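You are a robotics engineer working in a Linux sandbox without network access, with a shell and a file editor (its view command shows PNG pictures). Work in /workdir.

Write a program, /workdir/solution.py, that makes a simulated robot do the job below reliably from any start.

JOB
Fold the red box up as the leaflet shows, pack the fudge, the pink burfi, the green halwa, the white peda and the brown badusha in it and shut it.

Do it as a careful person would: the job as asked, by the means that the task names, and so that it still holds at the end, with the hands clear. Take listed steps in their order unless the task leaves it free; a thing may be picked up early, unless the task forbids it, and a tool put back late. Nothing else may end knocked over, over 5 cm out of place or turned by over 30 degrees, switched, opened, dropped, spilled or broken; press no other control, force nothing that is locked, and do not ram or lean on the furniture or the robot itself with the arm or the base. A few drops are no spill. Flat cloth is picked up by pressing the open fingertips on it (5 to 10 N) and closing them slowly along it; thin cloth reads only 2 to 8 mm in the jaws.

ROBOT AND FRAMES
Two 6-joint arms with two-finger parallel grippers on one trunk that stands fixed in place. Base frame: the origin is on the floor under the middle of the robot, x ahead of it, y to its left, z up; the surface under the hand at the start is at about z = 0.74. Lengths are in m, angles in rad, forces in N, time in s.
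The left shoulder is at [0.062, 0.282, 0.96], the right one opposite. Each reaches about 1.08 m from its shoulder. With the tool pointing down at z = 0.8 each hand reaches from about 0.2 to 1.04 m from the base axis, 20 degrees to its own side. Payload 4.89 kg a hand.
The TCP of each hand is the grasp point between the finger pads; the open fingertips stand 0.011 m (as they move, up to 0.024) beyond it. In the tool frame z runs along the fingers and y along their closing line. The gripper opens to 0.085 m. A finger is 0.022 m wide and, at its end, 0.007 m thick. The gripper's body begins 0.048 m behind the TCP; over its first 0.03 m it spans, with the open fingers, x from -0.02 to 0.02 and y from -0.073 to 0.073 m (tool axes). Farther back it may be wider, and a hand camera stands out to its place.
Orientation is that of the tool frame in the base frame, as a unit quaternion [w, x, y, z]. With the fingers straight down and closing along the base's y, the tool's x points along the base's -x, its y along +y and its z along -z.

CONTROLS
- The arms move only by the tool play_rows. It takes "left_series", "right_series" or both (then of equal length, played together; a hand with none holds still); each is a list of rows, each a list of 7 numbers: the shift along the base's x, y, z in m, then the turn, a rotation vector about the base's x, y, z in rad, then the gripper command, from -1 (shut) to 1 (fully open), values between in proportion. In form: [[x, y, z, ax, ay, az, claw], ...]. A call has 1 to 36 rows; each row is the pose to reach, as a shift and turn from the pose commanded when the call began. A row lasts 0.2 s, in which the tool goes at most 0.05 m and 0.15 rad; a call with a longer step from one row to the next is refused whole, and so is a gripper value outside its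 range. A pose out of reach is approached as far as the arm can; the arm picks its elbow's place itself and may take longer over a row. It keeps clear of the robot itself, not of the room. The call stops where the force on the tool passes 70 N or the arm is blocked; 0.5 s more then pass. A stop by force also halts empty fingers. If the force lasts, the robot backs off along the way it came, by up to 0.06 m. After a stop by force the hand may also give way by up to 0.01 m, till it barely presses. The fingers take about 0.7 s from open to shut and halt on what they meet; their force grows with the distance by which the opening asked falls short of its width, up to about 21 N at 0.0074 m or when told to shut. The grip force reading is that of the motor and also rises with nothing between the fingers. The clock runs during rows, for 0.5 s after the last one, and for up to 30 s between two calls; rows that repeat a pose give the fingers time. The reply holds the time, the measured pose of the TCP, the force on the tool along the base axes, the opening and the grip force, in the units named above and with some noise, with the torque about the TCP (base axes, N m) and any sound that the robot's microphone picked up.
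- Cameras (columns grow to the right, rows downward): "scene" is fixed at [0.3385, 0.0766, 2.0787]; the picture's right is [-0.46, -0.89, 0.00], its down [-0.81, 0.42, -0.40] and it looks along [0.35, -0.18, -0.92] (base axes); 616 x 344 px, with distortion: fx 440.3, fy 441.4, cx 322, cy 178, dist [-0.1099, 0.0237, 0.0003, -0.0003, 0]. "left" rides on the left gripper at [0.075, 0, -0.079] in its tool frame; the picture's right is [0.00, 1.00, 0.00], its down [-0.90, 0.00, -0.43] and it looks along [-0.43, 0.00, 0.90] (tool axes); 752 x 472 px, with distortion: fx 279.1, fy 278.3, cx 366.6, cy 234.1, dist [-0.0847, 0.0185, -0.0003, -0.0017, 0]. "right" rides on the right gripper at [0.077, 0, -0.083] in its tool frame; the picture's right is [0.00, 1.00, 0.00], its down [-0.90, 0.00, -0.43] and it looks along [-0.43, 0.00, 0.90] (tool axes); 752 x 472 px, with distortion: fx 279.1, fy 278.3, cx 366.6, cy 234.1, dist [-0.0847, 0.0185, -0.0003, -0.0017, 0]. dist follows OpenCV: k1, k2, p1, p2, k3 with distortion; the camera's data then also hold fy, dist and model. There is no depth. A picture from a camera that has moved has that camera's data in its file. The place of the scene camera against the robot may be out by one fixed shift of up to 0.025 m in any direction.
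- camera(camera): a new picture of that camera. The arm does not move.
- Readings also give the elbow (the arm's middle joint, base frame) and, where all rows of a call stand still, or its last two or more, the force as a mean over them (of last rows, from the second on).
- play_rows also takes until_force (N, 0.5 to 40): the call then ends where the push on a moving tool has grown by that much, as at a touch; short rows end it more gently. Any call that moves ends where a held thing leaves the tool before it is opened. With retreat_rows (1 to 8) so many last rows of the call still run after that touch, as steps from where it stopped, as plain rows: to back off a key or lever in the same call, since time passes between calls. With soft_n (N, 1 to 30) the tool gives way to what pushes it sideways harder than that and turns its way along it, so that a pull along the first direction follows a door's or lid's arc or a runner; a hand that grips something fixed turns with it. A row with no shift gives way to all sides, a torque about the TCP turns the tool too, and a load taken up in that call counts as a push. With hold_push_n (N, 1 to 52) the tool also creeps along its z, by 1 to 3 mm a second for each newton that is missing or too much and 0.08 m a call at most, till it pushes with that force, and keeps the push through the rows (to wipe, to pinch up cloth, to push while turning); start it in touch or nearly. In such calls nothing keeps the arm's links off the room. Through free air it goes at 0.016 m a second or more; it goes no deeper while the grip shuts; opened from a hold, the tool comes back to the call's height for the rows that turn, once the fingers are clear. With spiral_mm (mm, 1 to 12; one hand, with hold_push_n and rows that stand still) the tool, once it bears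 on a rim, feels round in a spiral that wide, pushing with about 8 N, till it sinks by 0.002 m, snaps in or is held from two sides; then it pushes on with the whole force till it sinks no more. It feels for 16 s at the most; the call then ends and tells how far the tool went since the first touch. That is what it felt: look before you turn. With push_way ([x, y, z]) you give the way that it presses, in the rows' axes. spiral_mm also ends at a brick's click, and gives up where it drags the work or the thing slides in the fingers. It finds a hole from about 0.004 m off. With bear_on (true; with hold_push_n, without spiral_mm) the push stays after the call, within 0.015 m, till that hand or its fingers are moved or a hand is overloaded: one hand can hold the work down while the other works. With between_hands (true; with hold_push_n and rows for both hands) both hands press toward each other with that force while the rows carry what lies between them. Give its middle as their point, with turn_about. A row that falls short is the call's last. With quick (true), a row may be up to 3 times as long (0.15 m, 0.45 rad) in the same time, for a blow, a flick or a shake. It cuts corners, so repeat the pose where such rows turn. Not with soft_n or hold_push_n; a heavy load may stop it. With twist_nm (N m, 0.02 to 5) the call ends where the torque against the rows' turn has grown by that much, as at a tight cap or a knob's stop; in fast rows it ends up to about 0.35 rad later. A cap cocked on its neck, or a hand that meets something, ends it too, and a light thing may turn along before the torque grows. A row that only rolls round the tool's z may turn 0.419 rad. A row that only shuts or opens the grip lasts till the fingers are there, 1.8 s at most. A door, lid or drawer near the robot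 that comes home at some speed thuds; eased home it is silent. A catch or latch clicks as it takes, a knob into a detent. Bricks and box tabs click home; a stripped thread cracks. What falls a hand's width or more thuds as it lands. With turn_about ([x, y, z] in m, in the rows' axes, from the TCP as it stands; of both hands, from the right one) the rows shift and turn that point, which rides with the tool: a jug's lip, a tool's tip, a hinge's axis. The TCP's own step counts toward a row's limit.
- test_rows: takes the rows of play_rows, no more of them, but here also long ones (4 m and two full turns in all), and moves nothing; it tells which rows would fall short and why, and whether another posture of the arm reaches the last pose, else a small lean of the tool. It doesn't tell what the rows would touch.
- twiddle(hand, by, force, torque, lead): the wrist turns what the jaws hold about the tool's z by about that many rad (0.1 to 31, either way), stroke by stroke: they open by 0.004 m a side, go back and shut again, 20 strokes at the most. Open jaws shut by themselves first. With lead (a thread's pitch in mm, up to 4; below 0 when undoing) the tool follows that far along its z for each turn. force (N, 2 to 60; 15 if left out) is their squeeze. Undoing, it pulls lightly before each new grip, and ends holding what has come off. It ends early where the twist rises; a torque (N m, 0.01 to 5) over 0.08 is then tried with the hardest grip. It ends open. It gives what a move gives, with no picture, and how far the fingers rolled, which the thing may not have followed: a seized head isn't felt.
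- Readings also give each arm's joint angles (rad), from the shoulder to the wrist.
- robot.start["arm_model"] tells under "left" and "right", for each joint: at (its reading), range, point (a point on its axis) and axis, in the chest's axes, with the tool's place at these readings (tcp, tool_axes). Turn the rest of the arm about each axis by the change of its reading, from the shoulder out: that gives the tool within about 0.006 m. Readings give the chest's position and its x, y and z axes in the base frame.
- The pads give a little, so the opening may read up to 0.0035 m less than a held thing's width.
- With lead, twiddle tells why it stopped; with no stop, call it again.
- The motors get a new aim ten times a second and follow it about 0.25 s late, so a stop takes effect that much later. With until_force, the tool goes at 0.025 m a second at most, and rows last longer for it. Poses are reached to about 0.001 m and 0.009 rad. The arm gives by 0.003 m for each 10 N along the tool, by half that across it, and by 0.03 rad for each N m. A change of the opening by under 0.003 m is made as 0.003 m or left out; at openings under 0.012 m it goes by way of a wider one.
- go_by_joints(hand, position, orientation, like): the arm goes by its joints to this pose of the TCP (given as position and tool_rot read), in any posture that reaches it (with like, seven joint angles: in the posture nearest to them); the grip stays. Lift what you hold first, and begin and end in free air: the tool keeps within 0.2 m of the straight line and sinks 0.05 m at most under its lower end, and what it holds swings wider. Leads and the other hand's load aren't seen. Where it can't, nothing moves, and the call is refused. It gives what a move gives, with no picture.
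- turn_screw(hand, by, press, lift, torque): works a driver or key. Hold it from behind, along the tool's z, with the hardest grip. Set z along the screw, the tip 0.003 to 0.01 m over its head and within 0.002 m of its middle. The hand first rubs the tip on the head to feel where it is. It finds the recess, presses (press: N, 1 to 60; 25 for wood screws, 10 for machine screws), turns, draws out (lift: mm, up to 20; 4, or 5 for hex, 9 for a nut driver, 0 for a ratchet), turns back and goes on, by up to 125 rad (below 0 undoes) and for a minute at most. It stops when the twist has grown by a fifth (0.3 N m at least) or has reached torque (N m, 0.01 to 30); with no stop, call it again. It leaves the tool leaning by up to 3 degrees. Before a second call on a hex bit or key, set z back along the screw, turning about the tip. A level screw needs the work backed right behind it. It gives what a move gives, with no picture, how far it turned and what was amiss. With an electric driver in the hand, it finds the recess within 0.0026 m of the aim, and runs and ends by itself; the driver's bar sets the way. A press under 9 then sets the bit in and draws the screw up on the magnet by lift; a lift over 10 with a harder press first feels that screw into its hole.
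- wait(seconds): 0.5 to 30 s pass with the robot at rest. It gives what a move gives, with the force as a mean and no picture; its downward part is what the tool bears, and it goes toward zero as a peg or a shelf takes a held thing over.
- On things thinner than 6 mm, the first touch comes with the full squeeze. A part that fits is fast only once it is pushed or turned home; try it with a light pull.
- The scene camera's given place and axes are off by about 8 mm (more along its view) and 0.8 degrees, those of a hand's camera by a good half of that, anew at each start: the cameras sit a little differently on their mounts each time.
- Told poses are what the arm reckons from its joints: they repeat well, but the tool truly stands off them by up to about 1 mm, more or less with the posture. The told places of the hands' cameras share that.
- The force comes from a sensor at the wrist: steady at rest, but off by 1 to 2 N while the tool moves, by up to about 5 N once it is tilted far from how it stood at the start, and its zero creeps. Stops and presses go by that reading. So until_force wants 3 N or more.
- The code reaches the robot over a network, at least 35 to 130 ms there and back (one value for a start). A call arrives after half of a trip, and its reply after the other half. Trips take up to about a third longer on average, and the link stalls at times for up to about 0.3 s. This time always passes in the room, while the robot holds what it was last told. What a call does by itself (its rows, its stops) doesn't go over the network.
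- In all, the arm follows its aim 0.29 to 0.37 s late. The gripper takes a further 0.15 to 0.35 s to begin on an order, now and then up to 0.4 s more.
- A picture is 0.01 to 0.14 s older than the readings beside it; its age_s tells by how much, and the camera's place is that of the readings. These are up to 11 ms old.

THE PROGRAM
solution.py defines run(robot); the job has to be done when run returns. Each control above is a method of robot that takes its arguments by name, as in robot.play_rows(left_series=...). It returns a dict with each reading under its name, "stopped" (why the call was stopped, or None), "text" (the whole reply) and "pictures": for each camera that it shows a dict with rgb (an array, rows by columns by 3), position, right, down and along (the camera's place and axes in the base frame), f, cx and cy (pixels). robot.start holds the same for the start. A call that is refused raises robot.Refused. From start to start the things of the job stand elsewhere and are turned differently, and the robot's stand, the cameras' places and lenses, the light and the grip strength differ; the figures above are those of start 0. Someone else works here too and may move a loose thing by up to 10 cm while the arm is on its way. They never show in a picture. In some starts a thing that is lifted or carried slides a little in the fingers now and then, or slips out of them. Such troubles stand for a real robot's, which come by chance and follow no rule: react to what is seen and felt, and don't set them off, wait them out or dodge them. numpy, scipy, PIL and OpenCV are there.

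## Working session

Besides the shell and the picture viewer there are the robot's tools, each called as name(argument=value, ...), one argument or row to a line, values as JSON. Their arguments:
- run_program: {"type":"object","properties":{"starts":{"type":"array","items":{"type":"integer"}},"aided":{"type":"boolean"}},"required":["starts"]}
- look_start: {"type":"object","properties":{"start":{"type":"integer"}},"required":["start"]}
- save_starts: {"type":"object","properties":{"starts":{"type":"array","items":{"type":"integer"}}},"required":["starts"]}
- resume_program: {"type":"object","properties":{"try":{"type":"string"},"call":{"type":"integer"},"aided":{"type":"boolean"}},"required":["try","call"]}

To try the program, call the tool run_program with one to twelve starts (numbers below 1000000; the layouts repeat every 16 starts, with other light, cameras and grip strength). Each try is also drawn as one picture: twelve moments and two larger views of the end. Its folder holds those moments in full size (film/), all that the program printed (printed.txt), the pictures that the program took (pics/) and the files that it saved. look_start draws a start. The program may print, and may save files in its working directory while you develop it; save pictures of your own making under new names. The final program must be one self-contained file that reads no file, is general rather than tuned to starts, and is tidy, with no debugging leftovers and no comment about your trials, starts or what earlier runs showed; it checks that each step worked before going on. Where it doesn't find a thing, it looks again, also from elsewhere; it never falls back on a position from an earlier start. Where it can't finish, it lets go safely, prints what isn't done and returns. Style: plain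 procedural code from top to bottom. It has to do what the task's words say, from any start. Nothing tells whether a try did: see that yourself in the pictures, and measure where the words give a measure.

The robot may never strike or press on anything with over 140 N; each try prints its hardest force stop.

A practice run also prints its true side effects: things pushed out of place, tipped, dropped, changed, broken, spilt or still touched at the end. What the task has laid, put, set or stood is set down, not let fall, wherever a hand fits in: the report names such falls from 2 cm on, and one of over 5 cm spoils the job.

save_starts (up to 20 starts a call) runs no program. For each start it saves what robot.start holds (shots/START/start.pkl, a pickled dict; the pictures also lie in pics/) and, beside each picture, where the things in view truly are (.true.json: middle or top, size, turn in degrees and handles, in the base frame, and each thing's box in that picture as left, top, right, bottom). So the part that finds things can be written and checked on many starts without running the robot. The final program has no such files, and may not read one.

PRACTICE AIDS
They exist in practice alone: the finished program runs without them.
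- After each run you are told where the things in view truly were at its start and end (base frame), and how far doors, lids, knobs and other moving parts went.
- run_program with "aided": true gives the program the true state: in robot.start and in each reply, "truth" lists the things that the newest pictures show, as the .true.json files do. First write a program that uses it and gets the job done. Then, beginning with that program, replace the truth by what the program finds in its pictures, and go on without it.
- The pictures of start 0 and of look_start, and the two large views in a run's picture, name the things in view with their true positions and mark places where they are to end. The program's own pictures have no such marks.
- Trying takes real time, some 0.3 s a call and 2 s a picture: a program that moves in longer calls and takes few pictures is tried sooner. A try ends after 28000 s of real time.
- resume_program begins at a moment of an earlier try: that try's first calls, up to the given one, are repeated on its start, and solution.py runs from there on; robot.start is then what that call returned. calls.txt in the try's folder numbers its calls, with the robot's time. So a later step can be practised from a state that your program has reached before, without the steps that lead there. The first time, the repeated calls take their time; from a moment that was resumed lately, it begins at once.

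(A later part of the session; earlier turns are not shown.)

run_program(
  starts=[79,80,82,83,85,86,88,90,91,93,94,97],
)

```text
start 79: the program ran to its end; ended at 903 s after 560 calls; force stops 0; side effects: none; picture: runs/081_start79/film.png
truly, at the start (base frame, m): red box middle [0.743, -0.096, 0.741], turned -160.0 degrees; fudge middle [0.869, 0.125, 0.755], turned -11.0 degrees; red box inside top [0.744, -0.098, 0.743], turned -160.0 degrees; pink burfi middle [0.877, 0.181, 0.754], turned -18.0 degrees; green halwa middle [0.897, 0.234, 0.754], turned -12.0 degrees; white peda middle [0.905, 0.289, 0.753], turned -14.0 degrees; brown badusha middle [0.925, 0.342, 0.754], turned -14.0 degrees; red box right side middle [0.647, -0.131, 0.741], turned to -0.0 degrees (shut 90.0, open 0.0); red box right front ear middle [0.611, -0.03, 0.741], turned to -0.0 degrees (shut 90.0, open 0.0); red box right back ear middle [0.684, -0.232, 0.741], turned to 0.0 degrees (shut 90.0, open 0.0); red box front wall middle [0.707, 0.004, 0.741], turned to -0.0 degrees (shut 90.0, open 0.0); red box wall top middle [0.697, 0.032, 0.741], turned to -0.0 degrees (shut 90.0, open 0.0); red box inner wall middle [0.687, 0.058, 0.741], turned to 0.0 degrees (shut 90.0, open 0.0); red box back wall middle [0.78, -0.197, 0.741], turned to -0.0 degrees (shut 90.0, open 0.0); red box right lid wing middle [0.73, -0.328, 0.741], turned to 0.0 degrees (shut 90.0, open 0.0); red box left side middle [0.839, -0.062, 0.741], turned to -0.0 degrees (shut 90.0, open 0.0)
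truly, at the end (base frame, m): red box inside top [0.746, -0.05, 0.743], turned -175.0 degrees; red box wall top middle [0.739, 0.03, 0.792], turned to 92.5 degrees (shut 90.0, open 0.0); red box back wall middle [0.753, -0.13, 0.767], turned to 87.6 degrees (shut 90.0, open 0.0); red box front wall middle [0.739, 0.034, 0.767], turned to 89.4 degrees (shut 90.0, open 0.0); red box inner wall middle [0.739, 0.026, 0.767], turned to 86.7 degrees (shut 90.0, open 0.0); red box lid flap middle [0.74, 0.022, 0.766], turned to 85.4 degrees (shut 90.0, open 0.0); steel sweet tray middle [0.894, 0.235, 0.745], turned -14.0 degrees; red box lid middle [0.747, -0.055, 0.79], turned to 94.4 degrees (shut 90.0, open 0.0); red box right front ear middle [0.692, 0.026, 0.767], turned to 89.6 degrees (shut 90.0, open 0.0); red box left lid wing middle [0.818, -0.046, 0.77], turned to 89.4 degrees (shut 90.0, open 0.0); red box left side middle [0.822, -0.041, 0.767], turned to 89.7 degrees (shut 90.0, open 0.0); red box right lid wing middle [0.674, -0.059, 0.77], turned to 89.4 degrees (shut 90.0, open 0.0); red box right side middle [0.67, -0.055, 0.767], turned to 89.7 degrees (shut 90.0, open 0.0)
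truly, parts that move: red box right side turns from 90 (shut) to 0 (open) degrees: -0 at the start, -0 to 147.8 on the way, 89.7 at the end; red box right front ear turns from 90 (shut) to 0 (open) degrees: -0 at the start, -28.2 to 154.5 on the way, 89.6 at the end; red box right back ear turns from 90 (shut) to 0 (open) degrees: 0 at the start, -28.2 to 172 on the way, 89.5 at the end; red box front wall turns from 90 (shut) to 0 (open) degrees: -0 at the start, -0.1 to 90.7 on the way, 89.4 at the end; red box wall top turns from 90 (shut) to 0 (open) degrees: -0 at the start, -0.1 to 93.9 on the way, 92.5 at the end; red box inner wall turns from 90 (shut) to 0 (open) degrees: 0 at the start, 0 to 133 on the way, 86.7 at the end; red box back wall turns from 90 (shut) to 0 (open) degrees: -0 at the start, -0.8 to 90.5 on the way, 87.6 at the end; red box right lid wing turns from 90 (shut) to 0 (open) degrees: 0 at the start, 0 to 172 on the way, 89.4 at the end
The box is folded, packed and shut.

start 80: the program ran to its end; ended at 851 s after 537 calls; force stops 0; side effects: none; picture: runs/081_start80/film.png
truly, at the start (base frame, m): red box middle [0.729, -0.286, 0.741], turned 157.0 degrees; fudge middle [0.803, 0.066, 0.755], turned -79.0 degrees; red box inside top [0.729, -0.287, 0.743], turned 157.0 degrees; pink burfi middle [0.857, 0.08, 0.754], turned -86.0 degrees; green halwa middle [0.913, 0.082, 0.754], turned -80.0 degrees; white peda middle [0.968, 0.096, 0.753], turned -82.0 degrees; brown badusha middle [1.024, 0.098, 0.754], turned -82.0 degrees; red box right back ear middle [0.594, -0.344, 0.741], turned to 0.0 degrees (shut 90.0, open 0.0); red box right side middle [0.636, -0.245, 0.741], turned to -0.0 degrees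 (shut 90.0, open 0.0); red box right lid wing middle [0.561, -0.445, 0.741], turned to 0.0 degrees (shut 90.0, open 0.0); red box back wall middle [0.687, -0.384, 0.741], turned to -0.0 degrees (shut 90.0, open 0.0); red box right front ear middle [0.678, -0.147, 0.741], turned to -0.0 degrees (shut 90.0, open 0.0); red box lid middle [0.647, -0.478, 0.741], turned to -0.0 degrees (shut 90.0, open 0.0); red box front wall middle [0.772, -0.187, 0.741], turned to -0.0 degrees (shut 90.0, open 0.0); red box wall top middle [0.783, -0.161, 0.741], turned to -0.0 degrees (shut 90.0, open 0.0); red box left back ear middle [0.781, -0.424, 0.741], turned to 0.0 degrees (shut 90.0, open 0.0)
truly, at the end (base frame, m): red box middle [0.726, -0.095, 0.741], turned 180.0 degrees; red box inside top [0.726, -0.097, 0.743], turned 180.0 degrees; red box back wall middle [0.726, -0.178, 0.767], turned to 87.6 degrees (shut 90.0, open 0.0); red box lid middle [0.726, -0.102, 0.79], turned to 94.3 degrees (shut 90.0, open 0.0); red box wall top middle [0.727, -0.017, 0.792], turned to 91.7 degrees (shut 90.0, open 0.0); red box left lid wing middle [0.799, -0.1, 0.77], turned to 89.4 degrees (shut 90.0, open 0.0); red box left side middle [0.803, -0.096, 0.767], turned to 89.6 degrees (shut 90.0, open 0.0); red box right lid wing middle [0.654, -0.099, 0.77], turned to 89.4 degrees (shut 90.0, open 0.0); steel sweet tray middle [0.914, 0.085, 0.745], turned -82.0 degrees; red box front wall middle [0.727, -0.013, 0.767], turned to 89.4 degrees (shut 90.0, open 0.0); red box right side middle [0.65, -0.095, 0.767], turned to 89.8 degrees (shut 90.0, open 0.0); red box inner wall middle [0.727, -0.021, 0.767], turned to 87.5 degrees (shut 90.0, open 0.0); red box lid flap middle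 [0.727, -0.025, 0.766], turned to 85.4 degrees (shut 90.0, open 0.0); leaflet middle [1.047, -0.373, 0.873], turned -94.0 degrees
truly, parts that move: red box right back ear turns from 90 (shut) to 0 (open) degrees: 0 at the start, -27.5 to 172 on the way, 89.5 at the end; red box right side turns from 90 (shut) to 0 (open) degrees: -0 at the start, -0 to 147.4 on the way, 89.8 at the end; red box right lid wing turns from 90 (shut) to 0 (open) degrees: 0 at the start, 0 to 172 on the way, 89.4 at the end; red box back wall turns from 90 (shut) to 0 (open) degrees: -0 at the start, -0.3 to 90.5 on the way, 87.6 at the end; red box right front ear turns from 90 (shut) to 0 (open) degrees: -0 at the start, -27.6 to 153.8 on the way, 89.6 at the end; red box lid turns from 90 (shut) to 0 (open) degrees: -0 at the start, -0.1 to 94.3 on the way, 94.3 at the end; red box front wall turns from 90 (shut) to 0 (open) degrees: -0 at the start, -0.1 to 90.7 on the way, 89.4 at the end; red box wall top turns from 90 (shut) to 0 (open) degrees: -0 at the start, -0.1 to 93 on the way, 91.7 at the end
The box is folded, packed and shut.

start 82: the program ran to its end; ended at 832 s after 487 calls; force stops 0; side effects: none; picture: runs/081_start82/film.png
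truly, at the start (base frame, m): red box middle [0.685, -0.331, 0.741], turned 175.0 degrees; fudge middle [0.712, -0.034, 0.755], turned -43.0 degrees; red box inside top [0.685, -0.333, 0.743], turned 175.0 degrees; pink burfi middle [0.748, 0.009, 0.754], turned -50.0 degrees; green halwa middle [0.793, 0.044, 0.754], turned -44.0 degrees; white peda middle [0.829, 0.087, 0.753], turned -46.0 degrees; brown badusha middle [0.874, 0.121, 0.754], turned -46.0 degrees; red box right side middle [0.583, -0.323, 0.741], turned to -0.0 degrees (shut 90.0, open 0.0); red box right back ear middle [0.575, -0.43, 0.741], turned to 0.0 degrees (shut 90.0, open 0.0); red box back wall middle [0.676, -0.438, 0.741], turned to -0.0 degrees (shut 90.0, open 0.0); red box right lid wing middle [0.577, -0.536, 0.741], turned to 0.0 degrees (shut 90.0, open 0.0); red box right front ear middle [0.592, -0.216, 0.741], turned to -0.0 degrees (shut 90.0, open 0.0); red box lid middle [0.668, -0.54, 0.741], turned to 0.0 degrees (shut 90.0, open 0.0); red box front wall middle [0.693, -0.224, 0.741], turned to -0.0 degrees (shut 90.0, open 0.0); red box left side middle [0.787, -0.339, 0.741], turned to -0.0 degrees (shut 90.0, open 0.0); red box left back ear middle [0.778, -0.446, 0.741], turned to 0.0 degrees (shut 90.0, open 0.0)
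truly, at the end (base frame, m): red box inside top [0.684, -0.201, 0.743], turned 174.0 degrees; red box lid middle [0.684, -0.207, 0.79], turned to 94.5 degrees (shut 90.0, open 0.0); red box left lid wing middle [0.756, -0.211, 0.77], turned to 89.5 degrees (shut 90.0, open 0.0); red box back wall middle [0.676, -0.282, 0.767], turned to 87.6 degrees (shut 90.0, open 0.0); red box left side middle [0.761, -0.207, 0.767], turned to 89.7 degrees (shut 90.0, open 0.0); red box wall top middle [0.692, -0.121, 0.792], turned to 92.4 degrees (shut 90.0, open 0.0); red box right lid wing middle [0.612, -0.197, 0.77], turned to 89.3 degrees (shut 90.0, open 0.0); red box lid flap middle [0.691, -0.13, 0.766], turned to 85.2 degrees (shut 90.0, open 0.0); red box inner wall middle [0.692, -0.125, 0.767], turned to 86.8 degrees (shut 90.0, open 0.0); red box right side middle [0.608, -0.192, 0.767], turned to 89.7 degrees (shut 90.0, open 0.0); red box front wall middle [0.693, -0.118, 0.767], turned to 89.5 degrees (shut 90.0, open 0.0); steel sweet tray middle [0.791, 0.047, 0.745], turned -46.0 degrees
truly, parts that move: red box right side turns from 90 (shut) to 0 (open) degrees: -0 at the start, -0 to 147.7 on the way, 89.7 at the end; red box right back ear turns from 90 (shut) to 0 (open) degrees: 0 at the start, -28 to 172 on the way, 89.5 at the end; red box back wall turns from 90 (shut) to 0 (open) degrees: -0 at the start, -0.4 to 90.5 on the way, 87.6 at the end; red box right lid wing turns from 90 (shut) to 0 (open) degrees: 0 at the start, 0 to 172 on the way, 89.3 at the end; red box right front ear turns from 90 (shut) to 0 (open) degrees: -0 at the start, -28 to 155.2 on the way, 89.6 at the end; red box lid turns from 90 (shut) to 0 (open) degrees: 0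 at the start, 0 to 94.5 on the way, 94.5 at the end; red box front wall turns from 90 (shut) to 0 (open) degrees: -0 at the start, -0.2 to 90.7 on the way, 89.5 at the end; red box left side turns from 90 (shut) to 0 (open) degrees: -0 at the start, -0 to 145.7 on the way, 89.7 at the end
The box is folded, packed and shut.

start 83: the program ran to its end; ended at 835 s after 533 calls; force stops 0; side effects: none; picture: runs/081_start83/film.png
truly, at the start (base frame, m): red box middle [0.792, -0.128, 0.741], turned -160.0 degrees; fudge middle [0.74, 0.254, 0.755], turned -111.0 degrees; red box inside top [0.793, -0.13, 0.743], turned -160.0 degrees; pink burfi middle [0.794, 0.237, 0.754], turned -118.0 degrees; green halwa middle [0.843, 0.208, 0.754], turned -112.0 degrees; white peda middle [0.896, 0.191, 0.753], turned -114.0 degrees; brown badusha middle [0.945, 0.163, 0.754], turned -114.0 degrees; red box right front ear middle [0.659, -0.062, 0.741], turned to -0.0 degrees (shut 90.0, open 0.0); red box right side middle [0.696, -0.163, 0.741], turned to -0.0 degrees (shut 90.0, open 0.0); red box front wall middle [0.755, -0.027, 0.741], turned to -0.0 degrees (shut 90.0, open 0.0); red box right back ear middle [0.733, -0.263, 0.741], turned to 0.0 degrees (shut 90.0, open 0.0); red box wall top middle [0.745, 0.0, 0.741], turned to -0.0 degrees (shut 90.0, open 0.0); red box inner wall middle [0.735, 0.027, 0.741], turned to 0.0 degrees (shut 90.0, open 0.0); red box back wall middle [0.829, -0.229, 0.741], turned to -0.0 degrees (shut 90.0, open 0.0); red box right lid wing middle [0.779, -0.359, 0.741], turned to 0.0 degrees (shut 90.0, open 0.0); red box left front ear middle [0.851, 0.008, 0.741], turned to -0.0 degrees (shut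 90.0, open 0.0)
truly, at the end (base frame, m): red box inside top [0.757, -0.046, 0.743], turned -179.0 degrees; red box wall top middle [0.756, 0.034, 0.792], turned to 91.2 degrees (shut 90.0, open 0.0); red box front wall middle [0.756, 0.038, 0.767], turned to 89.4 degrees (shut 90.0, open 0.0); red box back wall middle [0.759, -0.127, 0.767], turned to 87.6 degrees (shut 90.0, open 0.0); red box inner wall middle [0.756, 0.03, 0.767], turned to 88.0 degrees (shut 90.0, open 0.0); steel sweet tray middle [0.845, 0.211, 0.745], turned -114.0 degrees; red box lid flap middle [0.756, 0.026, 0.767], turned to 85.8 degrees (shut 90.0, open 0.0); red box right front ear middle [0.709, 0.033, 0.767], turned to 89.6 degrees (shut 90.0, open 0.0); red box lid middle [0.757, -0.051, 0.79], turned to 94.0 degrees (shut 90.0, open 0.0); red box left lid wing middle [0.83, -0.047, 0.771], turned to 89.1 degrees (shut 90.0, open 0.0); red box left side middle [0.834, -0.043, 0.767], turned to 89.8 degrees (shut 90.0, open 0.0); red box right lid wing middle [0.685, -0.05, 0.771], turned to 89.2 degrees (shut 90.0, open 0.0); red box right side middle [0.681, -0.045, 0.767], turned to 89.5 degrees (shut 90.0, open 0.0)
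truly, parts that move: red box right front ear turns from 90 (shut) to 0 (open) degrees: -0 at the start, -28.2 to 154.5 on the way, 89.6 at the end; red box right side turns from 90 (shut) to 0 (open) degrees: -0 at the start, -0 to 147.8 on the way, 89.5 at the end; red box front wall turns from 90 (shut) to 0 (open) degrees: -0 at the start, -0.2 to 90.7 on the way, 89.4 at the end; red box right back ear turns from 90 (shut) to 0 (open) degrees: 0 at the start, -28.2 to 172 on the way, 89.4 at the end; red box wall top turns from 90 (shut) to 0 (open) degrees: -0 at the start, -0.1 to 92.4 on the way, 91.2 at the end; red box inner wall turns from 90 (shut) to 0 (open) degrees: 0 at the start, 0 to 136.5 on the way, 88 at the end; red box back wall turns from 90 (shut) to 0 (open) degrees: -0 at the start, -0.3 to 90.5 on the way, 87.6 at the end; red box right lid wing turns from 90 (shut) to 0 (open) degrees: 0 at the start, 0 to 172 on the way, 89.2 at the end
The box is folded, packed and shut.

start 85: the program ran to its end; ended at 833 s after 517 calls; force stops 0; side effects: none; picture: runs/081_start85/film.png
truly, at the start (base frame, m): red box middle [0.708, -0.15, 0.741], turned 166.0 degrees; fudge middle [0.99, 0.06, 0.755], turned 69.0 degrees; red box inside top [0.708, -0.152, 0.743], turned 166.0 degrees; pink burfi middle [0.936, 0.077, 0.754], turned 62.0 degrees; green halwa middle [0.887, 0.105, 0.754], turned 68.0 degrees; white peda middle [0.833, 0.122, 0.753], turned 66.0 degrees; brown badusha middle [0.785, 0.15, 0.754], turned 66.0 degrees; red box right back ear middle [0.584, -0.23, 0.741], turned to 0.0 degrees (shut 90.0, open 0.0); red box right side middle [0.609, -0.126, 0.741], turned to -0.0 degrees (shut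 90.0, open 0.0); red box back wall middle [0.683, -0.255, 0.741], turned to -0.0 degrees (shut 90.0, open 0.0); red box right lid wing middle [0.569, -0.335, 0.741], turned to 0.0 degrees (shut 90.0, open 0.0); red box lid middle [0.658, -0.354, 0.741], turned to 0.0 degrees (shut 90.0, open 0.0); red box right front ear middle [0.635, -0.022, 0.741], turned to -0.0 degrees (shut 90.0, open 0.0); red box left back ear middle [0.782, -0.278, 0.741], turned to 0.0 degrees (shut 90.0, open 0.0); red box front wall middle [0.734, -0.046, 0.741], turned to -0.0 degrees (shut 90.0, open 0.0); red box left side middle [0.807, -0.175, 0.741], turned to -0.0 degrees (shut 90.0, open 0.0)
truly, at the end (base frame, m): red box middle [0.723, -0.061, 0.741], turned 179.0 degrees; red box inside top [0.723, -0.063, 0.743], turned 179.0 degrees; red box wall top middle [0.724, 0.017, 0.792], turned to 91.9 degrees (shut 90.0, open 0.0); red box back wall middle [0.721, -0.144, 0.767], turned to 87.6 degrees (shut 90.0, open 0.0); red box lid middle [0.722, -0.068, 0.79], turned to 94.4 degrees (shut 90.0, open 0.0); red box front wall middle [0.724, 0.021, 0.767], turned to 89.5 degrees (shut 90.0, open 0.0); steel sweet tray middle [0.885, 0.103, 0.745], turned 66.0 degrees; red box inner wall middle [0.724, 0.013, 0.767], turned to 87.3 degrees (shut 90.0, open 0.0); red box lid flap middle [0.724, 0.009, 0.766], turned to 85.4 degrees (shut 90.0, open 0.0); red box right front ear middle [0.677, 0.018, 0.767], turned to 89.6 degrees (shut 90.0, open 0.0); red box left lid wing middle [0.795, -0.067, 0.77], turned to 89.2 degrees (shut 90.0, open 0.0); red box left side middle [0.799, -0.063, 0.767], turned to 89.6 degrees (shut 90.0, open 0.0); leaflet middle [1.034, -0.284,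 0.873], turned -95.0 degrees; red box right lid wing middle [0.65, -0.064, 0.77], turned to 89.2 degrees (shut 90.0, open 0.0); red box right side middle [0.646, -0.06, 0.767], turned to 90.0 degrees (shut 90.0, open 0.0)
truly, parts that move: red box right back ear turns from 90 (shut) to 0 (open) degrees: 0 at the start, -27.3 to 172 on the way, 89.5 at the end; red box right side turns from 90 (shut) to 0 (open) degrees: -0 at the start, -0 to 147.4 on the way, 90 at the end; red box back wall turns from 90 (shut) to 0 (open) degrees: -0 at the start, -0.9 to 90.5 on the way, 87.6 at the end; red box right lid wing turns from 90 (shut) to 0 (open) degrees: 0 at the start, 0 to 172 on the way, 89.2 at the end; red box lid turns from 90 (shut) to 0 (open) degrees: 0 at the start, 0 to 94.4 on the way, 94.4 at the end; red box right front ear turns from 90 (shut) to 0 (open) degrees: -0 at the start, -27.3 to 154.8 on the way, 89.6 at the end; red box left back ear turns from 90 (shut) to 0 (open) degrees: 0 at the start, -21.6 to 172 on the way, 90.9 at the end; red box front wall turns from 90 (shut) to 0 (open) degrees: -0 at the start, -0.1 to 90.7 on the way, 89.5 at the end
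The box is folded, packed and shut.

start 86: the program ran to its end; ended at 912 s after 564 calls; force stops 0; side effects: none; picture: runs/081_start86/film.png
truly, at the start (base frame, m): red box middle [0.841, -0.171, 0.741], turned 146.0 degrees; fudge middle [0.851, 0.185, 0.755], turned -42.0 degrees; red box inside top [0.84, -0.172, 0.743], turned 146.0 degrees; pink burfi middle [0.886, 0.229, 0.754], turned -49.0 degrees; green halwa middle [0.93, 0.264, 0.754], turned -43.0 degrees; white peda middle [0.965, 0.308, 0.753], turned -45.0 degrees; brown badusha middle [1.009, 0.343, 0.754], turned -45.0 degrees; red box right back ear middle [0.697, -0.203, 0.741], turned to 0.0 degrees (shut 90.0, open 0.0); red box right side middle [0.756, -0.114, 0.741], turned to -0.0 degrees (shut 90.0, open 0.0); red box right lid wing middle [0.647, -0.296, 0.741], turned to 0.0 degrees (shut 90.0, open 0.0); red box back wall middle [0.782, -0.26, 0.741], turned to -0.0 degrees (shut 90.0, open 0.0); red box right front ear middle [0.816, -0.025, 0.741], turned to -0.0 degrees (shut 90.0, open 0.0); red box lid middle [0.725, -0.345, 0.741], turned to 0.0 degrees (shut 90.0, open 0.0); red box front wall middle [0.901, -0.082, 0.741], turned to -0.0 degrees (shut 90.0, open 0.0); red box left back ear middle [0.867, -0.316, 0.741], turned to 0.0 degrees (shut 90.0, open 0.0); red box lid flap middle [0.671, -0.426, 0.741], turned to 0.0 degrees (shut 90.0, open 0.0)
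truly, at the end (base frame, m): red box inside top [0.711, -0.05, 0.743], turned 178.0 degrees; red box wall top middle [0.714, 0.03, 0.792], turned to 92.5 degrees (shut 90.0, open 0.0); red box back wall middle [0.707, -0.131, 0.767], turned to 87.6 degrees (shut 90.0, open 0.0); red box front wall middle [0.714, 0.033, 0.767], turned to 89.4 degrees (shut 90.0, open 0.0); red box inner wall middle [0.714, 0.026, 0.767], turned to 86.7 degrees (shut 90.0, open 0.0); red box lid flap middle [0.714, 0.022, 0.766], turned to 85.3 degrees (shut 90.0, open 0.0); red box lid middle [0.711, -0.055, 0.79], turned to 94.5 degrees (shut 90.0, open 0.0); steel sweet tray middle [0.928, 0.267, 0.745], turned -45.0 degrees; red box left lid wing middle [0.783, -0.056, 0.77], turned to 89.4 degrees (shut 90.0, open 0.0); red box left side middle [0.787, -0.052, 0.767], turned to 89.7 degrees (shut 90.0, open 0.0); red box right lid wing middle [0.639, -0.05, 0.77], turned to 89.2 degrees (shut 90.0, open 0.0); red box right side middle [0.634, -0.045, 0.767], turned to 89.7 degrees (shut 90.0, open 0.0)
truly, parts that move: red box right back ear turns from 90 (shut) to 0 (open) degrees: 0 at the start, -27.3 to 172 on the way, 89.5 at the end; red box right side turns from 90 (shut) to 0 (open) degrees: -0 at the start, -0 to 147.4 on the way, 89.7 at the end; red box right lid wing turns from 90 (shut) to 0 (open) degrees: 0 at the start, 0 to 172 on the way, 89.2 at the end; red box back wall turns from 90 (shut) to 0 (open) degrees: -0 at the start, -0.4 to 90.5 on the way, 87.6 at the end; red box right front ear turns from 90 (shut) to 0 (open) degrees: -0 at the start, -27.3 to 152.9 on the way, 89.6 at the end; red box lid turns from 90 (shut) to 0 (open) degrees: 0 at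 the start, 0 to 94.5 on the way, 94.5 at the end; red box front wall turns from 90 (shut) to 0 (open) degrees: -0 at the start, -0.1 to 90.7 on the way, 89.4 at the end; red box left back ear turns from 90 (shut) to 0 (open) degrees: 0 at the start, -22.3 to 172 on the way, 91.1 at the end
The box is folded, packed and shut.

start 88: the program ran to its end; ended at 870 s after 536 calls; force stops 0; side effects: none; picture: runs/081_start88/film.png
truly, at the start (base frame, m): red box middle [0.656, -0.122, 0.741], turned 161.0 degrees; fudge middle [0.68, 0.396, 0.755], turned -152.0 degrees; red box inside top [0.656, -0.123, 0.743], turned 161.0 degrees; pink burfi middle [0.709, 0.347, 0.754], turned -159.0 degrees; green halwa middle [0.727, 0.294, 0.754], turned -153.0 degrees; white peda middle [0.755, 0.245, 0.753], turned -155.0 degrees; brown badusha middle [0.773, 0.192, 0.754], turned -155.0 degrees; red box right side middle [0.56, -0.088, 0.741], turned to -0.0 degrees (shut 90.0, open 0.0); red box front wall middle [0.692, -0.021, 0.741], turned to -0.0 degrees (shut 90.0, open 0.0); red box right front ear middle [0.596, 0.013, 0.741], turned to -0.0 degrees (shut 90.0, open 0.0); red box back wall middle [0.621, -0.223, 0.741], turned to -0.0 degrees (shut 90.0, open 0.0); red box right back ear middle [0.525, -0.189, 0.741], turned to 0.0 degrees (shut 90.0, open 0.0); red box wall top middle [0.702, 0.007, 0.741], turned to -0.0 degrees (shut 90.0, open 0.0); red box left side middle [0.753, -0.156, 0.741], turned to -0.0 degrees (shut 90.0, open 0.0); red box inner wall middle [0.711, 0.033, 0.741], turned to 0.0 degrees (shut 90.0, open 0.0); red box left front ear middle [0.788, -0.054, 0.741], turned to -0.0 degrees (shut 90.0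, open 0.0)
truly, at the end (base frame, m): red box inside top [0.644, -0.048, 0.743], turned -179.0 degrees; red box wall top middle [0.643, 0.032, 0.792], turned to 91.9 degrees (shut 90.0, open 0.0); red box back wall middle [0.646, -0.129, 0.767], turned to 87.6 degrees (shut 90.0, open 0.0); steel sweet tray middle [0.73, 0.294, 0.745], turned -155.0 degrees; red box lid middle [0.645, -0.053, 0.79], turned to 94.3 degrees (shut 90.0, open 0.0); red box front wall middle [0.643, 0.036, 0.767], turned to 89.5 degrees (shut 90.0, open 0.0); red box inner wall middle [0.643, 0.029, 0.767], turned to 87.3 degrees (shut 90.0, open 0.0); red box left lid wing middle [0.717, -0.049, 0.77], turned to 89.7 degrees (shut 90.0, open 0.0); red box lid flap middle [0.643, 0.024, 0.766], turned to 85.4 degrees (shut 90.0, open 0.0); red box left side middle [0.721, -0.045, 0.767], turned to 89.6 degrees (shut 90.0, open 0.0); red box right lid wing middle [0.572, -0.052, 0.77], turned to 89.6 degrees (shut 90.0, open 0.0); red box right side middle [0.568, -0.048, 0.767], turned to 89.6 degrees (shut 90.0, open 0.0)
truly, parts that move: red box right side turns from 90 (shut) to 0 (open) degrees: -0 at the start, -0 to 147.8 on the way, 89.6 at the end; red box front wall turns from 90 (shut) to 0 (open) degrees: -0 at the start, -0.3 to 90.7 on the way, 89.5 at the end; red box right front ear turns from 90 (shut) to 0 (open) degrees: -0 at the start, -28.2 to 154.9 on the way, 89.6 at the end; red box back wall turns from 90 (shut) to 0 (open) degrees: -0 at the start, -1.3 to 90.5 on the way, 87.6 at the end; red box right back ear turns from 90 (shut) to 0 (open) degrees: 0 at the start, -28.2 to 172 on the way, 89.4 at the end; red box wall top turns from 90 (shut) to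 0 (open) degrees: -0 at the start, -0.1 to 93.3 on the way, 91.9 at the end; red box left side turns from 90 (shut) to 0 (open) degrees: -0 at the start, -0 to 145.4 on the way, 89.6 at the end; red box inner wall turns from 90 (shut) to 0 (open) degrees: 0 at the start, 0 to 131.5 on the way, 87.3 at the end
The box is folded, packed and shut.

start 90: the program ran to its end; ended at 879 s after 538 calls; force stops 0; side effects: none; picture: runs/081_start90/film.png
truly, at the start (base frame, m): red box middle [0.822, -0.221, 0.741], turned -162.0 degrees; fudge middle [1.013, 0.158, 0.755], turned 110.0 degrees; red box inside top [0.822, -0.223, 0.743], turned -162.0 degrees; pink burfi middle [0.961, 0.136, 0.754], turned 103.0 degrees; green halwa middle [0.906, 0.125, 0.754], turned 109.0 degrees; white peda middle [0.854, 0.102, 0.753], turned 107.0 degrees; brown badusha middle [0.799, 0.091, 0.754], turned 107.0 degrees; red box right side middle [0.725, -0.252, 0.741], turned to -0.0 degrees (shut 90.0, open 0.0); red box right back ear middle [0.757, -0.354, 0.741], turned to 0.0 degrees (shut 90.0, open 0.0); red box right front ear middle [0.692, -0.149, 0.741], turned to -0.0 degrees (shut 90.0, open 0.0); red box back wall middle [0.854, -0.323, 0.741], turned to -0.0 degrees (shut 90.0, open 0.0); red box right lid wing middle [0.799, -0.451, 0.741], turned to 0.0 degrees (shut 90.0, open 0.0); red box front wall middle [0.789, -0.119, 0.741], turned to -0.0 degrees (shut 90.0, open 0.0); red box wall top middle [0.781, -0.091, 0.741], turned to -0.0 degrees (shut 90.0, open 0.0); red box inner wall middle [0.772, -0.064, 0.741], turned to 0.0 degrees (shut 90.0, open 0.0); red box lid middle [0.885, -0.42, 0.741], turned to 0.0 degrees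 (shut 90.0, open 0.0)
truly, at the end (base frame, m): red box middle [0.731, -0.095, 0.741], turned -176.0 degrees; red box inside top [0.731, -0.096, 0.743], turned -176.0 degrees; red box back wall middle [0.736, -0.177, 0.767], turned to 87.6 degrees (shut 90.0, open 0.0); red box lid middle [0.732, -0.102, 0.79], turned to 94.2 degrees (shut 90.0, open 0.0); red box wall top middle [0.726, -0.016, 0.792], turned to 92.2 degrees (shut 90.0, open 0.0); steel sweet tray middle [0.906, 0.122, 0.745], turned 107.0 degrees; red box right lid wing middle [0.659, -0.104, 0.77], turned to 89.2 degrees (shut 90.0, open 0.0); red box left lid wing middle [0.803, -0.094, 0.77], turned to 89.2 degrees (shut 90.0, open 0.0); red box right side middle [0.655, -0.1, 0.767], turned to 89.7 degrees (shut 90.0, open 0.0); red box left side middle [0.808, -0.09, 0.767], turned to 89.6 degrees (shut 90.0, open 0.0); red box front wall middle [0.726, -0.013, 0.767], turned to 89.4 degrees (shut 90.0, open 0.0); red box inner wall middle [0.726, -0.02, 0.767], turned to 87.0 degrees (shut 90.0, open 0.0); red box lid flap middle [0.726, -0.025, 0.767], turned to 85.6 degrees (shut 90.0, open 0.0); red box right front ear middle [0.679, -0.02, 0.767], turned to 89.6 degrees (shut 90.0, open 0.0)
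truly, parts that move: red box right side turns from 90 (shut) to 0 (open) degrees: -0 at the start, -0 to 147 on the way, 89.7 at the end; red box right back ear turns from 90 (shut) to 0 (open) degrees: 0 at the start, -26.1 to 172 on the way, 89.5 at the end; red box right front ear turns from 90 (shut) to 0 (open) degrees: -0 at the start, -26.1 to 154.2 on the way, 89.6 at the end; red box back wall turns from 90 (shut) to 0 (open) degrees: -0 at the start, -0.7 to 90.5 on the way, 87.6 at the end; red box right lid wing turns from 90 (shut) to 0 (open) degrees: 0 at the start, 0 to 172 on the way, 89.2 at the end; red box front wall turns from 90 (shut) to 0 (open) degrees: -0 at the start, -0.2 to 90.7 on the way, 89.4 at the end; red box wall top turns from 90 (shut) to 0 (open) degrees: -0 at the start, -0.1 to 93.4 on the way, 92.2 at the end; red box inner wall turns from 90 (shut) to 0 (open) degrees: 0 at the start, 0 to 134.1 on the way, 87 at the end
The box is folded, packed and shut.

start 91: the program ran to its end; ended at 858 s after 548 calls; force stops 0; side effects: none; picture: runs/081_start91/film.png
truly, at the start (base frame, m): red box middle [0.704, -0.08, 0.741], turned -147.0 degrees; fudge middle [0.701, 0.334, 0.755], turned -105.0 degrees; red box inside top [0.705, -0.081, 0.743], turned -147.0 degrees; pink burfi middle [0.757, 0.323, 0.754], turned -112.0 degrees; green halwa middle [0.808, 0.299, 0.754], turned -106.0 degrees; white peda middle [0.863, 0.288, 0.753], turned -108.0 degrees; brown badusha middle [0.914, 0.265, 0.754], turned -108.0 degrees; red box right side middle [0.619, -0.135, 0.741], turned to -0.0 degrees (shut 90.0, open 0.0); red box right back ear middle [0.677, -0.225, 0.741], turned to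 0.0 degrees (shut 90.0, open 0.0); red box right front ear middle [0.56, -0.045, 0.741], turned to -0.0 degrees (shut 90.0, open 0.0); red box back wall middle [0.763, -0.17, 0.741], turned to -0.0 degrees (shut 90.0, open 0.0); red box right lid wing middle [0.743, -0.308, 0.741], turned to 0.0 degrees (shut 90.0, open 0.0); red box front wall middle [0.646, 0.01, 0.741], turned to -0.0 degrees (shut 90.0, open 0.0); red box wall top middle [0.63, 0.034, 0.741], turned to -0.0 degrees (shut 90.0, open 0.0); red box lid middle [0.818, -0.255, 0.741], turned to 0.0 degrees (shut 90.0, open 0.0); steel sweet tray middle [0.81, 0.302, 0.745], turned -108.0 degrees
truly, at the end (base frame, m): red box inside top [0.634, -0.05, 0.743], turned -178.0 degrees; red box back wall middle [0.637, -0.131, 0.767], turned to 87.6 degrees (shut 90.0, open 0.0); red box wall top middle [0.631, 0.03, 0.792], turned to 91.0 degrees (shut 90.0, open 0.0); steel sweet tray middle [0.81, 0.302, 0.745], turned -108.0 degrees; red box lid middle [0.634, -0.055, 0.79], turned to 94.3 degrees (shut 90.0, open 0.0); red box front wall middle [0.631, 0.034, 0.767], turned to 89.4 degrees (shut 90.0, open 0.0); red box left lid wing middle [0.706, -0.05, 0.77], turned to 88.9 degrees (shut 90.0, open 0.0); red box inner wall middle [0.631, 0.026, 0.767], turned to 88.2 degrees (shut 90.0, open 0.0); red box lid flap middle [0.631, 0.022, 0.766], turned to 85.4 degrees (shut 90.0, open 0.0); red box left side middle [0.71, -0.045, 0.767], turned to 89.6 degrees (shut 90.0, open 0.0); red box right lid wing middle [0.562, -0.055, 0.77], turned to 89.1 degrees (shut 90.0, open 0.0)
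truly, parts that move: red box right side turns from 90 (shut) to 0 (open) degrees: -0 at the start, -0 to 147.7 on the way, 89.9 at the end; red box right back ear turns from 90 (shut) to 0 (open) degrees: 0 at the start, -28.1 to 172 on the way, 89.5 at the end; red box right front ear turns from 90 (shut) to 0 (open) degrees: -0 at the start, -28.1 to 152.5 on the way, 89.6 at the end; red box back wall turns from 90 (shut) to 0 (open) degrees: -0 at the start, -0.7 to 90.5 on the way, 87.6 at the end; red box right lid wing turns from 90 (shut) to 0 (open) degrees: 0 at the start, 0 to 172 on the way, 89.1 at the end; red box front wall turns from 90 (shut) to 0 (open) degrees: -0 at the start, -0.3 to 90.7 on the way, 89.4 at the end; red box wall top turns from 90 (shut) to 0 (open) degrees: -0 at the start, -0.1 to 92 on the way, 91 at the end; red box lid turns from 90 (shut) to 0 (open) degrees: 0 at the start, -0.7 to 94.3 on the way, 94.3 at the end
The box is folded, packed and shut.

start 93: the program ran to its end; ended at 854 s after 519 calls; force stops 0; side effects: none; picture: runs/081_start93/film.png
truly, at the start (base frame, m): red box middle [0.688, -0.304, 0.741], turned 158.0 degrees; fudge middle [0.904, 0.141, 0.755], turned 126.0 degrees; red box inside top [0.687, -0.305, 0.743], turned 158.0 degrees; pink burfi middle [0.861, 0.105, 0.754], turned 119.0 degrees; green halwa middle [0.81, 0.08, 0.754], turned 125.0 degrees; white peda middle [0.767, 0.044, 0.753], turned 123.0 degrees; brown badusha middle [0.716, 0.019, 0.754], turned 123.0 degrees; red box right side middle [0.593, -0.265, 0.741], turned to -0.0 degrees (shut 90.0, open 0.0); red box front wall middle [0.729, -0.205, 0.741], turned to -0.0 degrees (shut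 90.0, open 0.0); red box right front ear middle [0.635, -0.165, 0.741], turned to -0.0 degrees (shut 90.0, open 0.0); red box wall top middle [0.74, -0.178, 0.741], turned to -0.0 degrees (shut 90.0, open 0.0); red box back wall middle [0.647, -0.403, 0.741], turned to -0.0 degrees (shut 90.0, open 0.0); red box left side middle [0.782, -0.343, 0.741], turned to -0.0 degrees (shut 90.0, open 0.0); red box right back ear middle [0.553, -0.363, 0.741], turned to 0.0 degrees (shut 90.0, open 0.0); red box inner wall middle [0.751, -0.152, 0.741], turned to -0.0 degrees (shut 90.0, open 0.0); red box left front ear middle [0.823, -0.243, 0.741], turned to -0.0 degrees (shut 90.0, open 0.0)
truly, at the end (base frame, m): red box inside top [0.701, -0.172, 0.743], turned 175.0 degrees; red box lid middle [0.7, -0.178, 0.79], turned to 94.4 degrees (shut 90.0, open 0.0); red box back wall middle [0.694, -0.253, 0.767], turned to 87.6 degrees (shut 90.0, open 0.0); red box left lid wing middle [0.773, -0.181, 0.77], turned to 89.4 degrees (shut 90.0, open 0.0); red box left side middle [0.777, -0.177, 0.767], turned to 89.7 degrees (shut 90.0, open 0.0); red box wall top middle [0.708, -0.092, 0.792], turned to 92.4 degrees (shut 90.0, open 0.0); red box right lid wing middle [0.629, -0.169, 0.77], turned to 89.3 degrees (shut 90.0, open 0.0); red box right side middle [0.625, -0.164, 0.767], turned to 89.8 degrees (shut 90.0, open 0.0); steel sweet tray middle [0.811, 0.077, 0.745], turned 123.0 degrees; red box lid flap middle [0.707, -0.101, 0.766], turned to 85.3 degrees (shut 90.0, open 0.0); red box inner wall middle [0.707, -0.096, 0.767], turned to 86.8 degrees (shut 90.0, open 0.0); red box front wall middle [0.708, -0.089, 0.767], turned to 89.4 degrees (shut 90.0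, open 0.0)
truly, parts that move: red box right side turns from 90 (shut) to 0 (open) degrees: -0 at the start, -0 to 148.3 on the way, 89.8 at the end; red box front wall turns from 90 (shut) to 0 (open) degrees: -0 at the start, -0.1 to 90.7 on the way, 89.4 at the end; red box right front ear turns from 90 (shut) to 0 (open) degrees: -0 at the start, -29.3 to 154.9 on the way, 89.6 at the end; red box wall top turns from 90 (shut) to 0 (open) degrees: -0 at the start, -0.1 to 93.8 on the way, 92.4 at the end; red box back wall turns from 90 (shut) to 0 (open) degrees: -0 at the start, -0.6 to 90.5 on the way, 87.6 at the end; red box left side turns from 90 (shut) to 0 (open) degrees: -0 at the start, -0 to 145.5 on the way, 89.7 at the end; red box right back ear turns from 90 (shut) to 0 (open) degrees: 0 at the start, -29.3 to 172 on the way, 89.5 at the end; red box inner wall turns from 90 (shut) to 0 (open) degrees: -0 at the start, -0 to 131.9 on the way, 86.8 at the end
The box is folded, packed and shut.

start 94: the program ran to its end; ended at 874 s after 539 calls; force stops 0; side effects: none; picture: runs/081_start94/film.png
truly, at the start (base frame, m): red box middle [0.867, -0.215, 0.741], turned -172.0 degrees; fudge middle [0.753, 0.047, 0.755], turned -8.0 degrees; red box inside top [0.867, -0.216, 0.743], turned -172.0 degrees; pink burfi middle [0.758, 0.103, 0.754], turned -15.0 degrees; green halwa middle [0.774, 0.157, 0.754], turned -9.0 degrees; white peda middle [0.779, 0.213, 0.753], turned -11.0 degrees; brown badusha middle [0.796, 0.267, 0.754], turned -11.0 degrees; red box right back ear middle [0.781, -0.334, 0.741], turned to 0.0 degrees (shut 90.0, open 0.0); red box right side middle [0.766, -0.229, 0.741],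 turned to -0.0 degrees (shut 90.0, open 0.0); steel sweet tray middle [0.772, 0.158, 0.745], turned -11.0 degrees; red box right lid wing middle [0.806, -0.438, 0.741], turned to 0.0 degrees (shut 90.0, open 0.0); red box right front ear middle [0.751, -0.122, 0.741], turned to -0.0 degrees (shut 90.0, open 0.0); red box back wall middle [0.882, -0.321, 0.741], turned to -0.0 degrees (shut 90.0, open 0.0); red box lid middle [0.896, -0.422, 0.741], turned to 0.0 degrees (shut 90.0, open 0.0); red box front wall middle [0.852, -0.108, 0.741], turned to -0.0 degrees (shut 90.0, open 0.0); red box wall top middle [0.848, -0.08, 0.741], turned to -0.0 degrees (shut 90.0, open 0.0)
truly, at the end (base frame, m): red box middle [0.746, -0.107, 0.741], turned 179.0 degrees; red box inside top [0.746, -0.109, 0.743], turned 179.0 degrees; red box back wall middle [0.744, -0.19, 0.767], turned to 87.6 degrees (shut 90.0, open 0.0); red box lid middle [0.746, -0.114, 0.79], turned to 94.0 degrees (shut 90.0, open 0.0); steel sweet tray middle [0.772, 0.158, 0.745], turned -11.0 degrees; red box wall top middle [0.748, -0.029, 0.792], turned to 91.7 degrees (shut 90.0, open 0.0); red box right lid wing middle [0.674, -0.11, 0.771], turned to 89.0 degrees (shut 90.0, open 0.0); red box left lid wing middle [0.818, -0.114, 0.771], turned to 89.3 degrees (shut 90.0, open 0.0); red box right side middle [0.669, -0.106, 0.767], turned to 89.6 degrees (shut 90.0, open 0.0); red box left side middle [0.823, -0.109, 0.767], turned to 89.6 degrees (shut 90.0, open 0.0); red box front wall middle [0.748, -0.026, 0.767], turned to 89.4 degrees (shut 90.0, open 0.0); red box inner wall middle [0.748, -0.033, 0.767], turned to 87.5 degrees (shut 90.0, open 0.0); red box lid flap middle [0.748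, -0.037, 0.767], turned to 85.8 degrees (shut 90.0, open 0.0); red box right front ear middle [0.7, -0.028, 0.767], turned to 89.6 degrees (shut 90.0, open 0.0)
truly, parts that move: red box right back ear turns from 90 (shut) to 0 (open) degrees: 0 at the start, -28.4 to 172 on the way, 89.4 at the end; red box right side turns from 90 (shut) to 0 (open) degrees: -0 at the start, -0 to 148 on the way, 89.6 at the end; red box right lid wing turns from 90 (shut) to 0 (open) degrees: 0 at the start, 0 to 172 on the way, 89 at the end; red box right front ear turns from 90 (shut) to 0 (open) degrees: -0 at the start, -28.5 to 155.8 on the way, 89.6 at the end; red box back wall turns from 90 (shut) to 0 (open) degrees: -0 at the start, -0.7 to 90.5 on the way, 87.6 at the end; red box lid turns from 90 (shut) to 0 (open) degrees: 0 at the start, 0 to 94 on the way, 94 at the end; red box front wall turns from 90 (shut) to 0 (open) degrees: -0 at the start, -0.1 to 90.7 on the way, 89.4 at the end; red box wall top turns from 90 (shut) to 0 (open) degrees: -0 at the start, -0.1 to 93 on the way, 91.7 at the end
The box is folded, packed and shut.

start 97: the program ran to its end; ended at 868 s after 554 calls; force stops 0; side effects: none; picture: runs/081_start97/film.png
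truly, at the start (base frame, m): red box middle [0.839, -0.295, 0.741], turned -170.0 degrees; fudge middle [1.007, -0.049, 0.755], turned 81.0 degrees; red box inside top [0.839, -0.297, 0.743], turned -170.0 degrees; pink burfi middle [0.951, -0.044, 0.754], turned 74.0 degrees; green halwa middle [0.898, -0.027, 0.754], turned 80.0 degrees; white peda middle [0.842, -0.021, 0.753], turned 78.0 degrees; brown badusha middle [0.788, -0.004, 0.754], turned 78.0 degrees; red box right side middle [0.738, -0.312, 0.741], turned to -0.0 degrees (shut 90.0, open 0.0); red box right back ear middle [0.756, -0.418, 0.741], turned to 0.0 degrees (shut 90.0, open 0.0); red box right front ear middle [0.72, -0.206, 0.741], turned to -0.0 degrees (shut 90.0, open 0.0); red box right lid wing middle [0.783, -0.52, 0.741], turned to 0.0 degrees (shut 90.0, open 0.0); red box back wall middle [0.856, -0.401, 0.741], turned to -0.0 degrees (shut 90.0, open 0.0); red box front wall middle [0.821, -0.189, 0.741], turned to -0.0 degrees (shut 90.0, open 0.0); red box wall top middle [0.816, -0.161, 0.741], turned to -0.0 degrees (shut 90.0, open 0.0); red box lid middle [0.873, -0.502, 0.741], turned to 0.0 degrees (shut 90.0, open 0.0); red box inner wall middle [0.811, -0.133, 0.741], turned to 0.0 degrees (shut 90.0, open 0.0)
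truly, at the end (base frame, m): red box inside top [0.714, -0.184, 0.743], turned 171.0 degrees; red box lid middle [0.713, -0.19, 0.79], turned to 94.3 degrees (shut 90.0, open 0.0); red box back wall middle [0.702, -0.264, 0.767], turned to 87.6 degrees (shut 90.0, open 0.0); red box left lid wing middle [0.785, -0.198, 0.77], turned to 89.3 degrees (shut 90.0, open 0.0); red box left side middle [0.79, -0.195, 0.767], turned to 89.7 degrees (shut 90.0, open 0.0); red box wall top middle [0.727, -0.105, 0.792], turned to 92.5 degrees (shut 90.0, open 0.0); red box right lid wing middle [0.642, -0.176, 0.77], turned to 89.2 degrees (shut 90.0, open 0.0); red box right side middle [0.639, -0.171, 0.767], turned to 89.7 degrees (shut 90.0, open 0.0); red box lid flap middle [0.725, -0.113, 0.766], turned to 85.5 degrees (shut 90.0, open 0.0); red box inner wall middle [0.726, -0.109, 0.767], turned to 86.7 degrees (shut 90.0, open 0.0); red box front wall middle [0.727, -0.102, 0.767], turned to 89.5 degrees (shut 90.0, open 0.0); steel sweet tray middle [0.896, -0.029, 0.745], turned 78.0 degrees
truly, parts that move: red box right side turns from 90 (shut) to 0 (open) degrees: -0 at the start, -0 to 147.6 on the way, 89.7 at the end; red box right back ear turns from 90 (shut) to 0 (open) degrees: 0 at the start, -27.9 to 172 on the way, 89.5 at the end; red box right front ear turns from 90 (shut) to 0 (open) degrees: -0 at the start, -27.9 to 153.4 on the way, 89.6 at the end; red box right lid wing turns from 90 (shut) to 0 (open) degrees: 0 at the start, 0 to 172 on the way, 89.2 at the end; red box back wall turns from 90 (shut) to 0 (open) degrees: -0 at the start, -0.5 to 90.5 on the way, 87.6 at the end; red box front wall turns from 90 (shut) to 0 (open) degrees: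 -0 at the start, -0.2 to 90.7 on the way, 89.5 at the end; red box wall top turns from 90 (shut) to 0 (open) degrees: -0 at the start, -0.1 to 93.9 on the way, 92.5 at the end; red box lid turns from 90 (shut) to 0 (open) degrees: 0 at the start, -0.7 to 94.3 on the way, 94.3 at the end
The box is folded, packed and shut.
```

```bash
cd /workdir && cat v/endsheet.py; python3 v/endsheet.py 081; python3 -c "
from PIL import Image; print(Image.open('/tmp/o.png').size)"; md5sum solution.py runs/081_start*/solution.py | awk '{print $1}' | sort | uniq -c
```

```text
import cv2,numpy as np,glob,sys
tiles=[]
for r in sorted(glob.glob('/workdir/runs/%s_start*'%sys.argv[1])):
    L=sorted(glob.glob(r+'/pics/*_left.png')); R=sorted(glob.glob(r+'/pics/*_right.png'))
    k=-3-3*open(r+'/printed.txt').read().count('stay shut')
    a=cv2.resize(cv2.imread(L[k])[0:340,190:550],(240,226)); b=cv2.resize(cv2.imread(R[-1])[0:340,340:700],(240,226))
    t=np.hstack([a,b]); cv2.putText(t,r[-2:],(4,22),0,0.8,(255,255,0),2); tiles.append(t)
while len(tiles)%3: tiles.append(tiles[0]*0)
cv2.imwrite('/tmp/o.png',np.vstack([np.hstack(tiles[i:i+3]) for i in range(0,len(tiles),3)]))
(1440, 904)
     13 7f07d4202cbf757379b5efdbb436a945
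```

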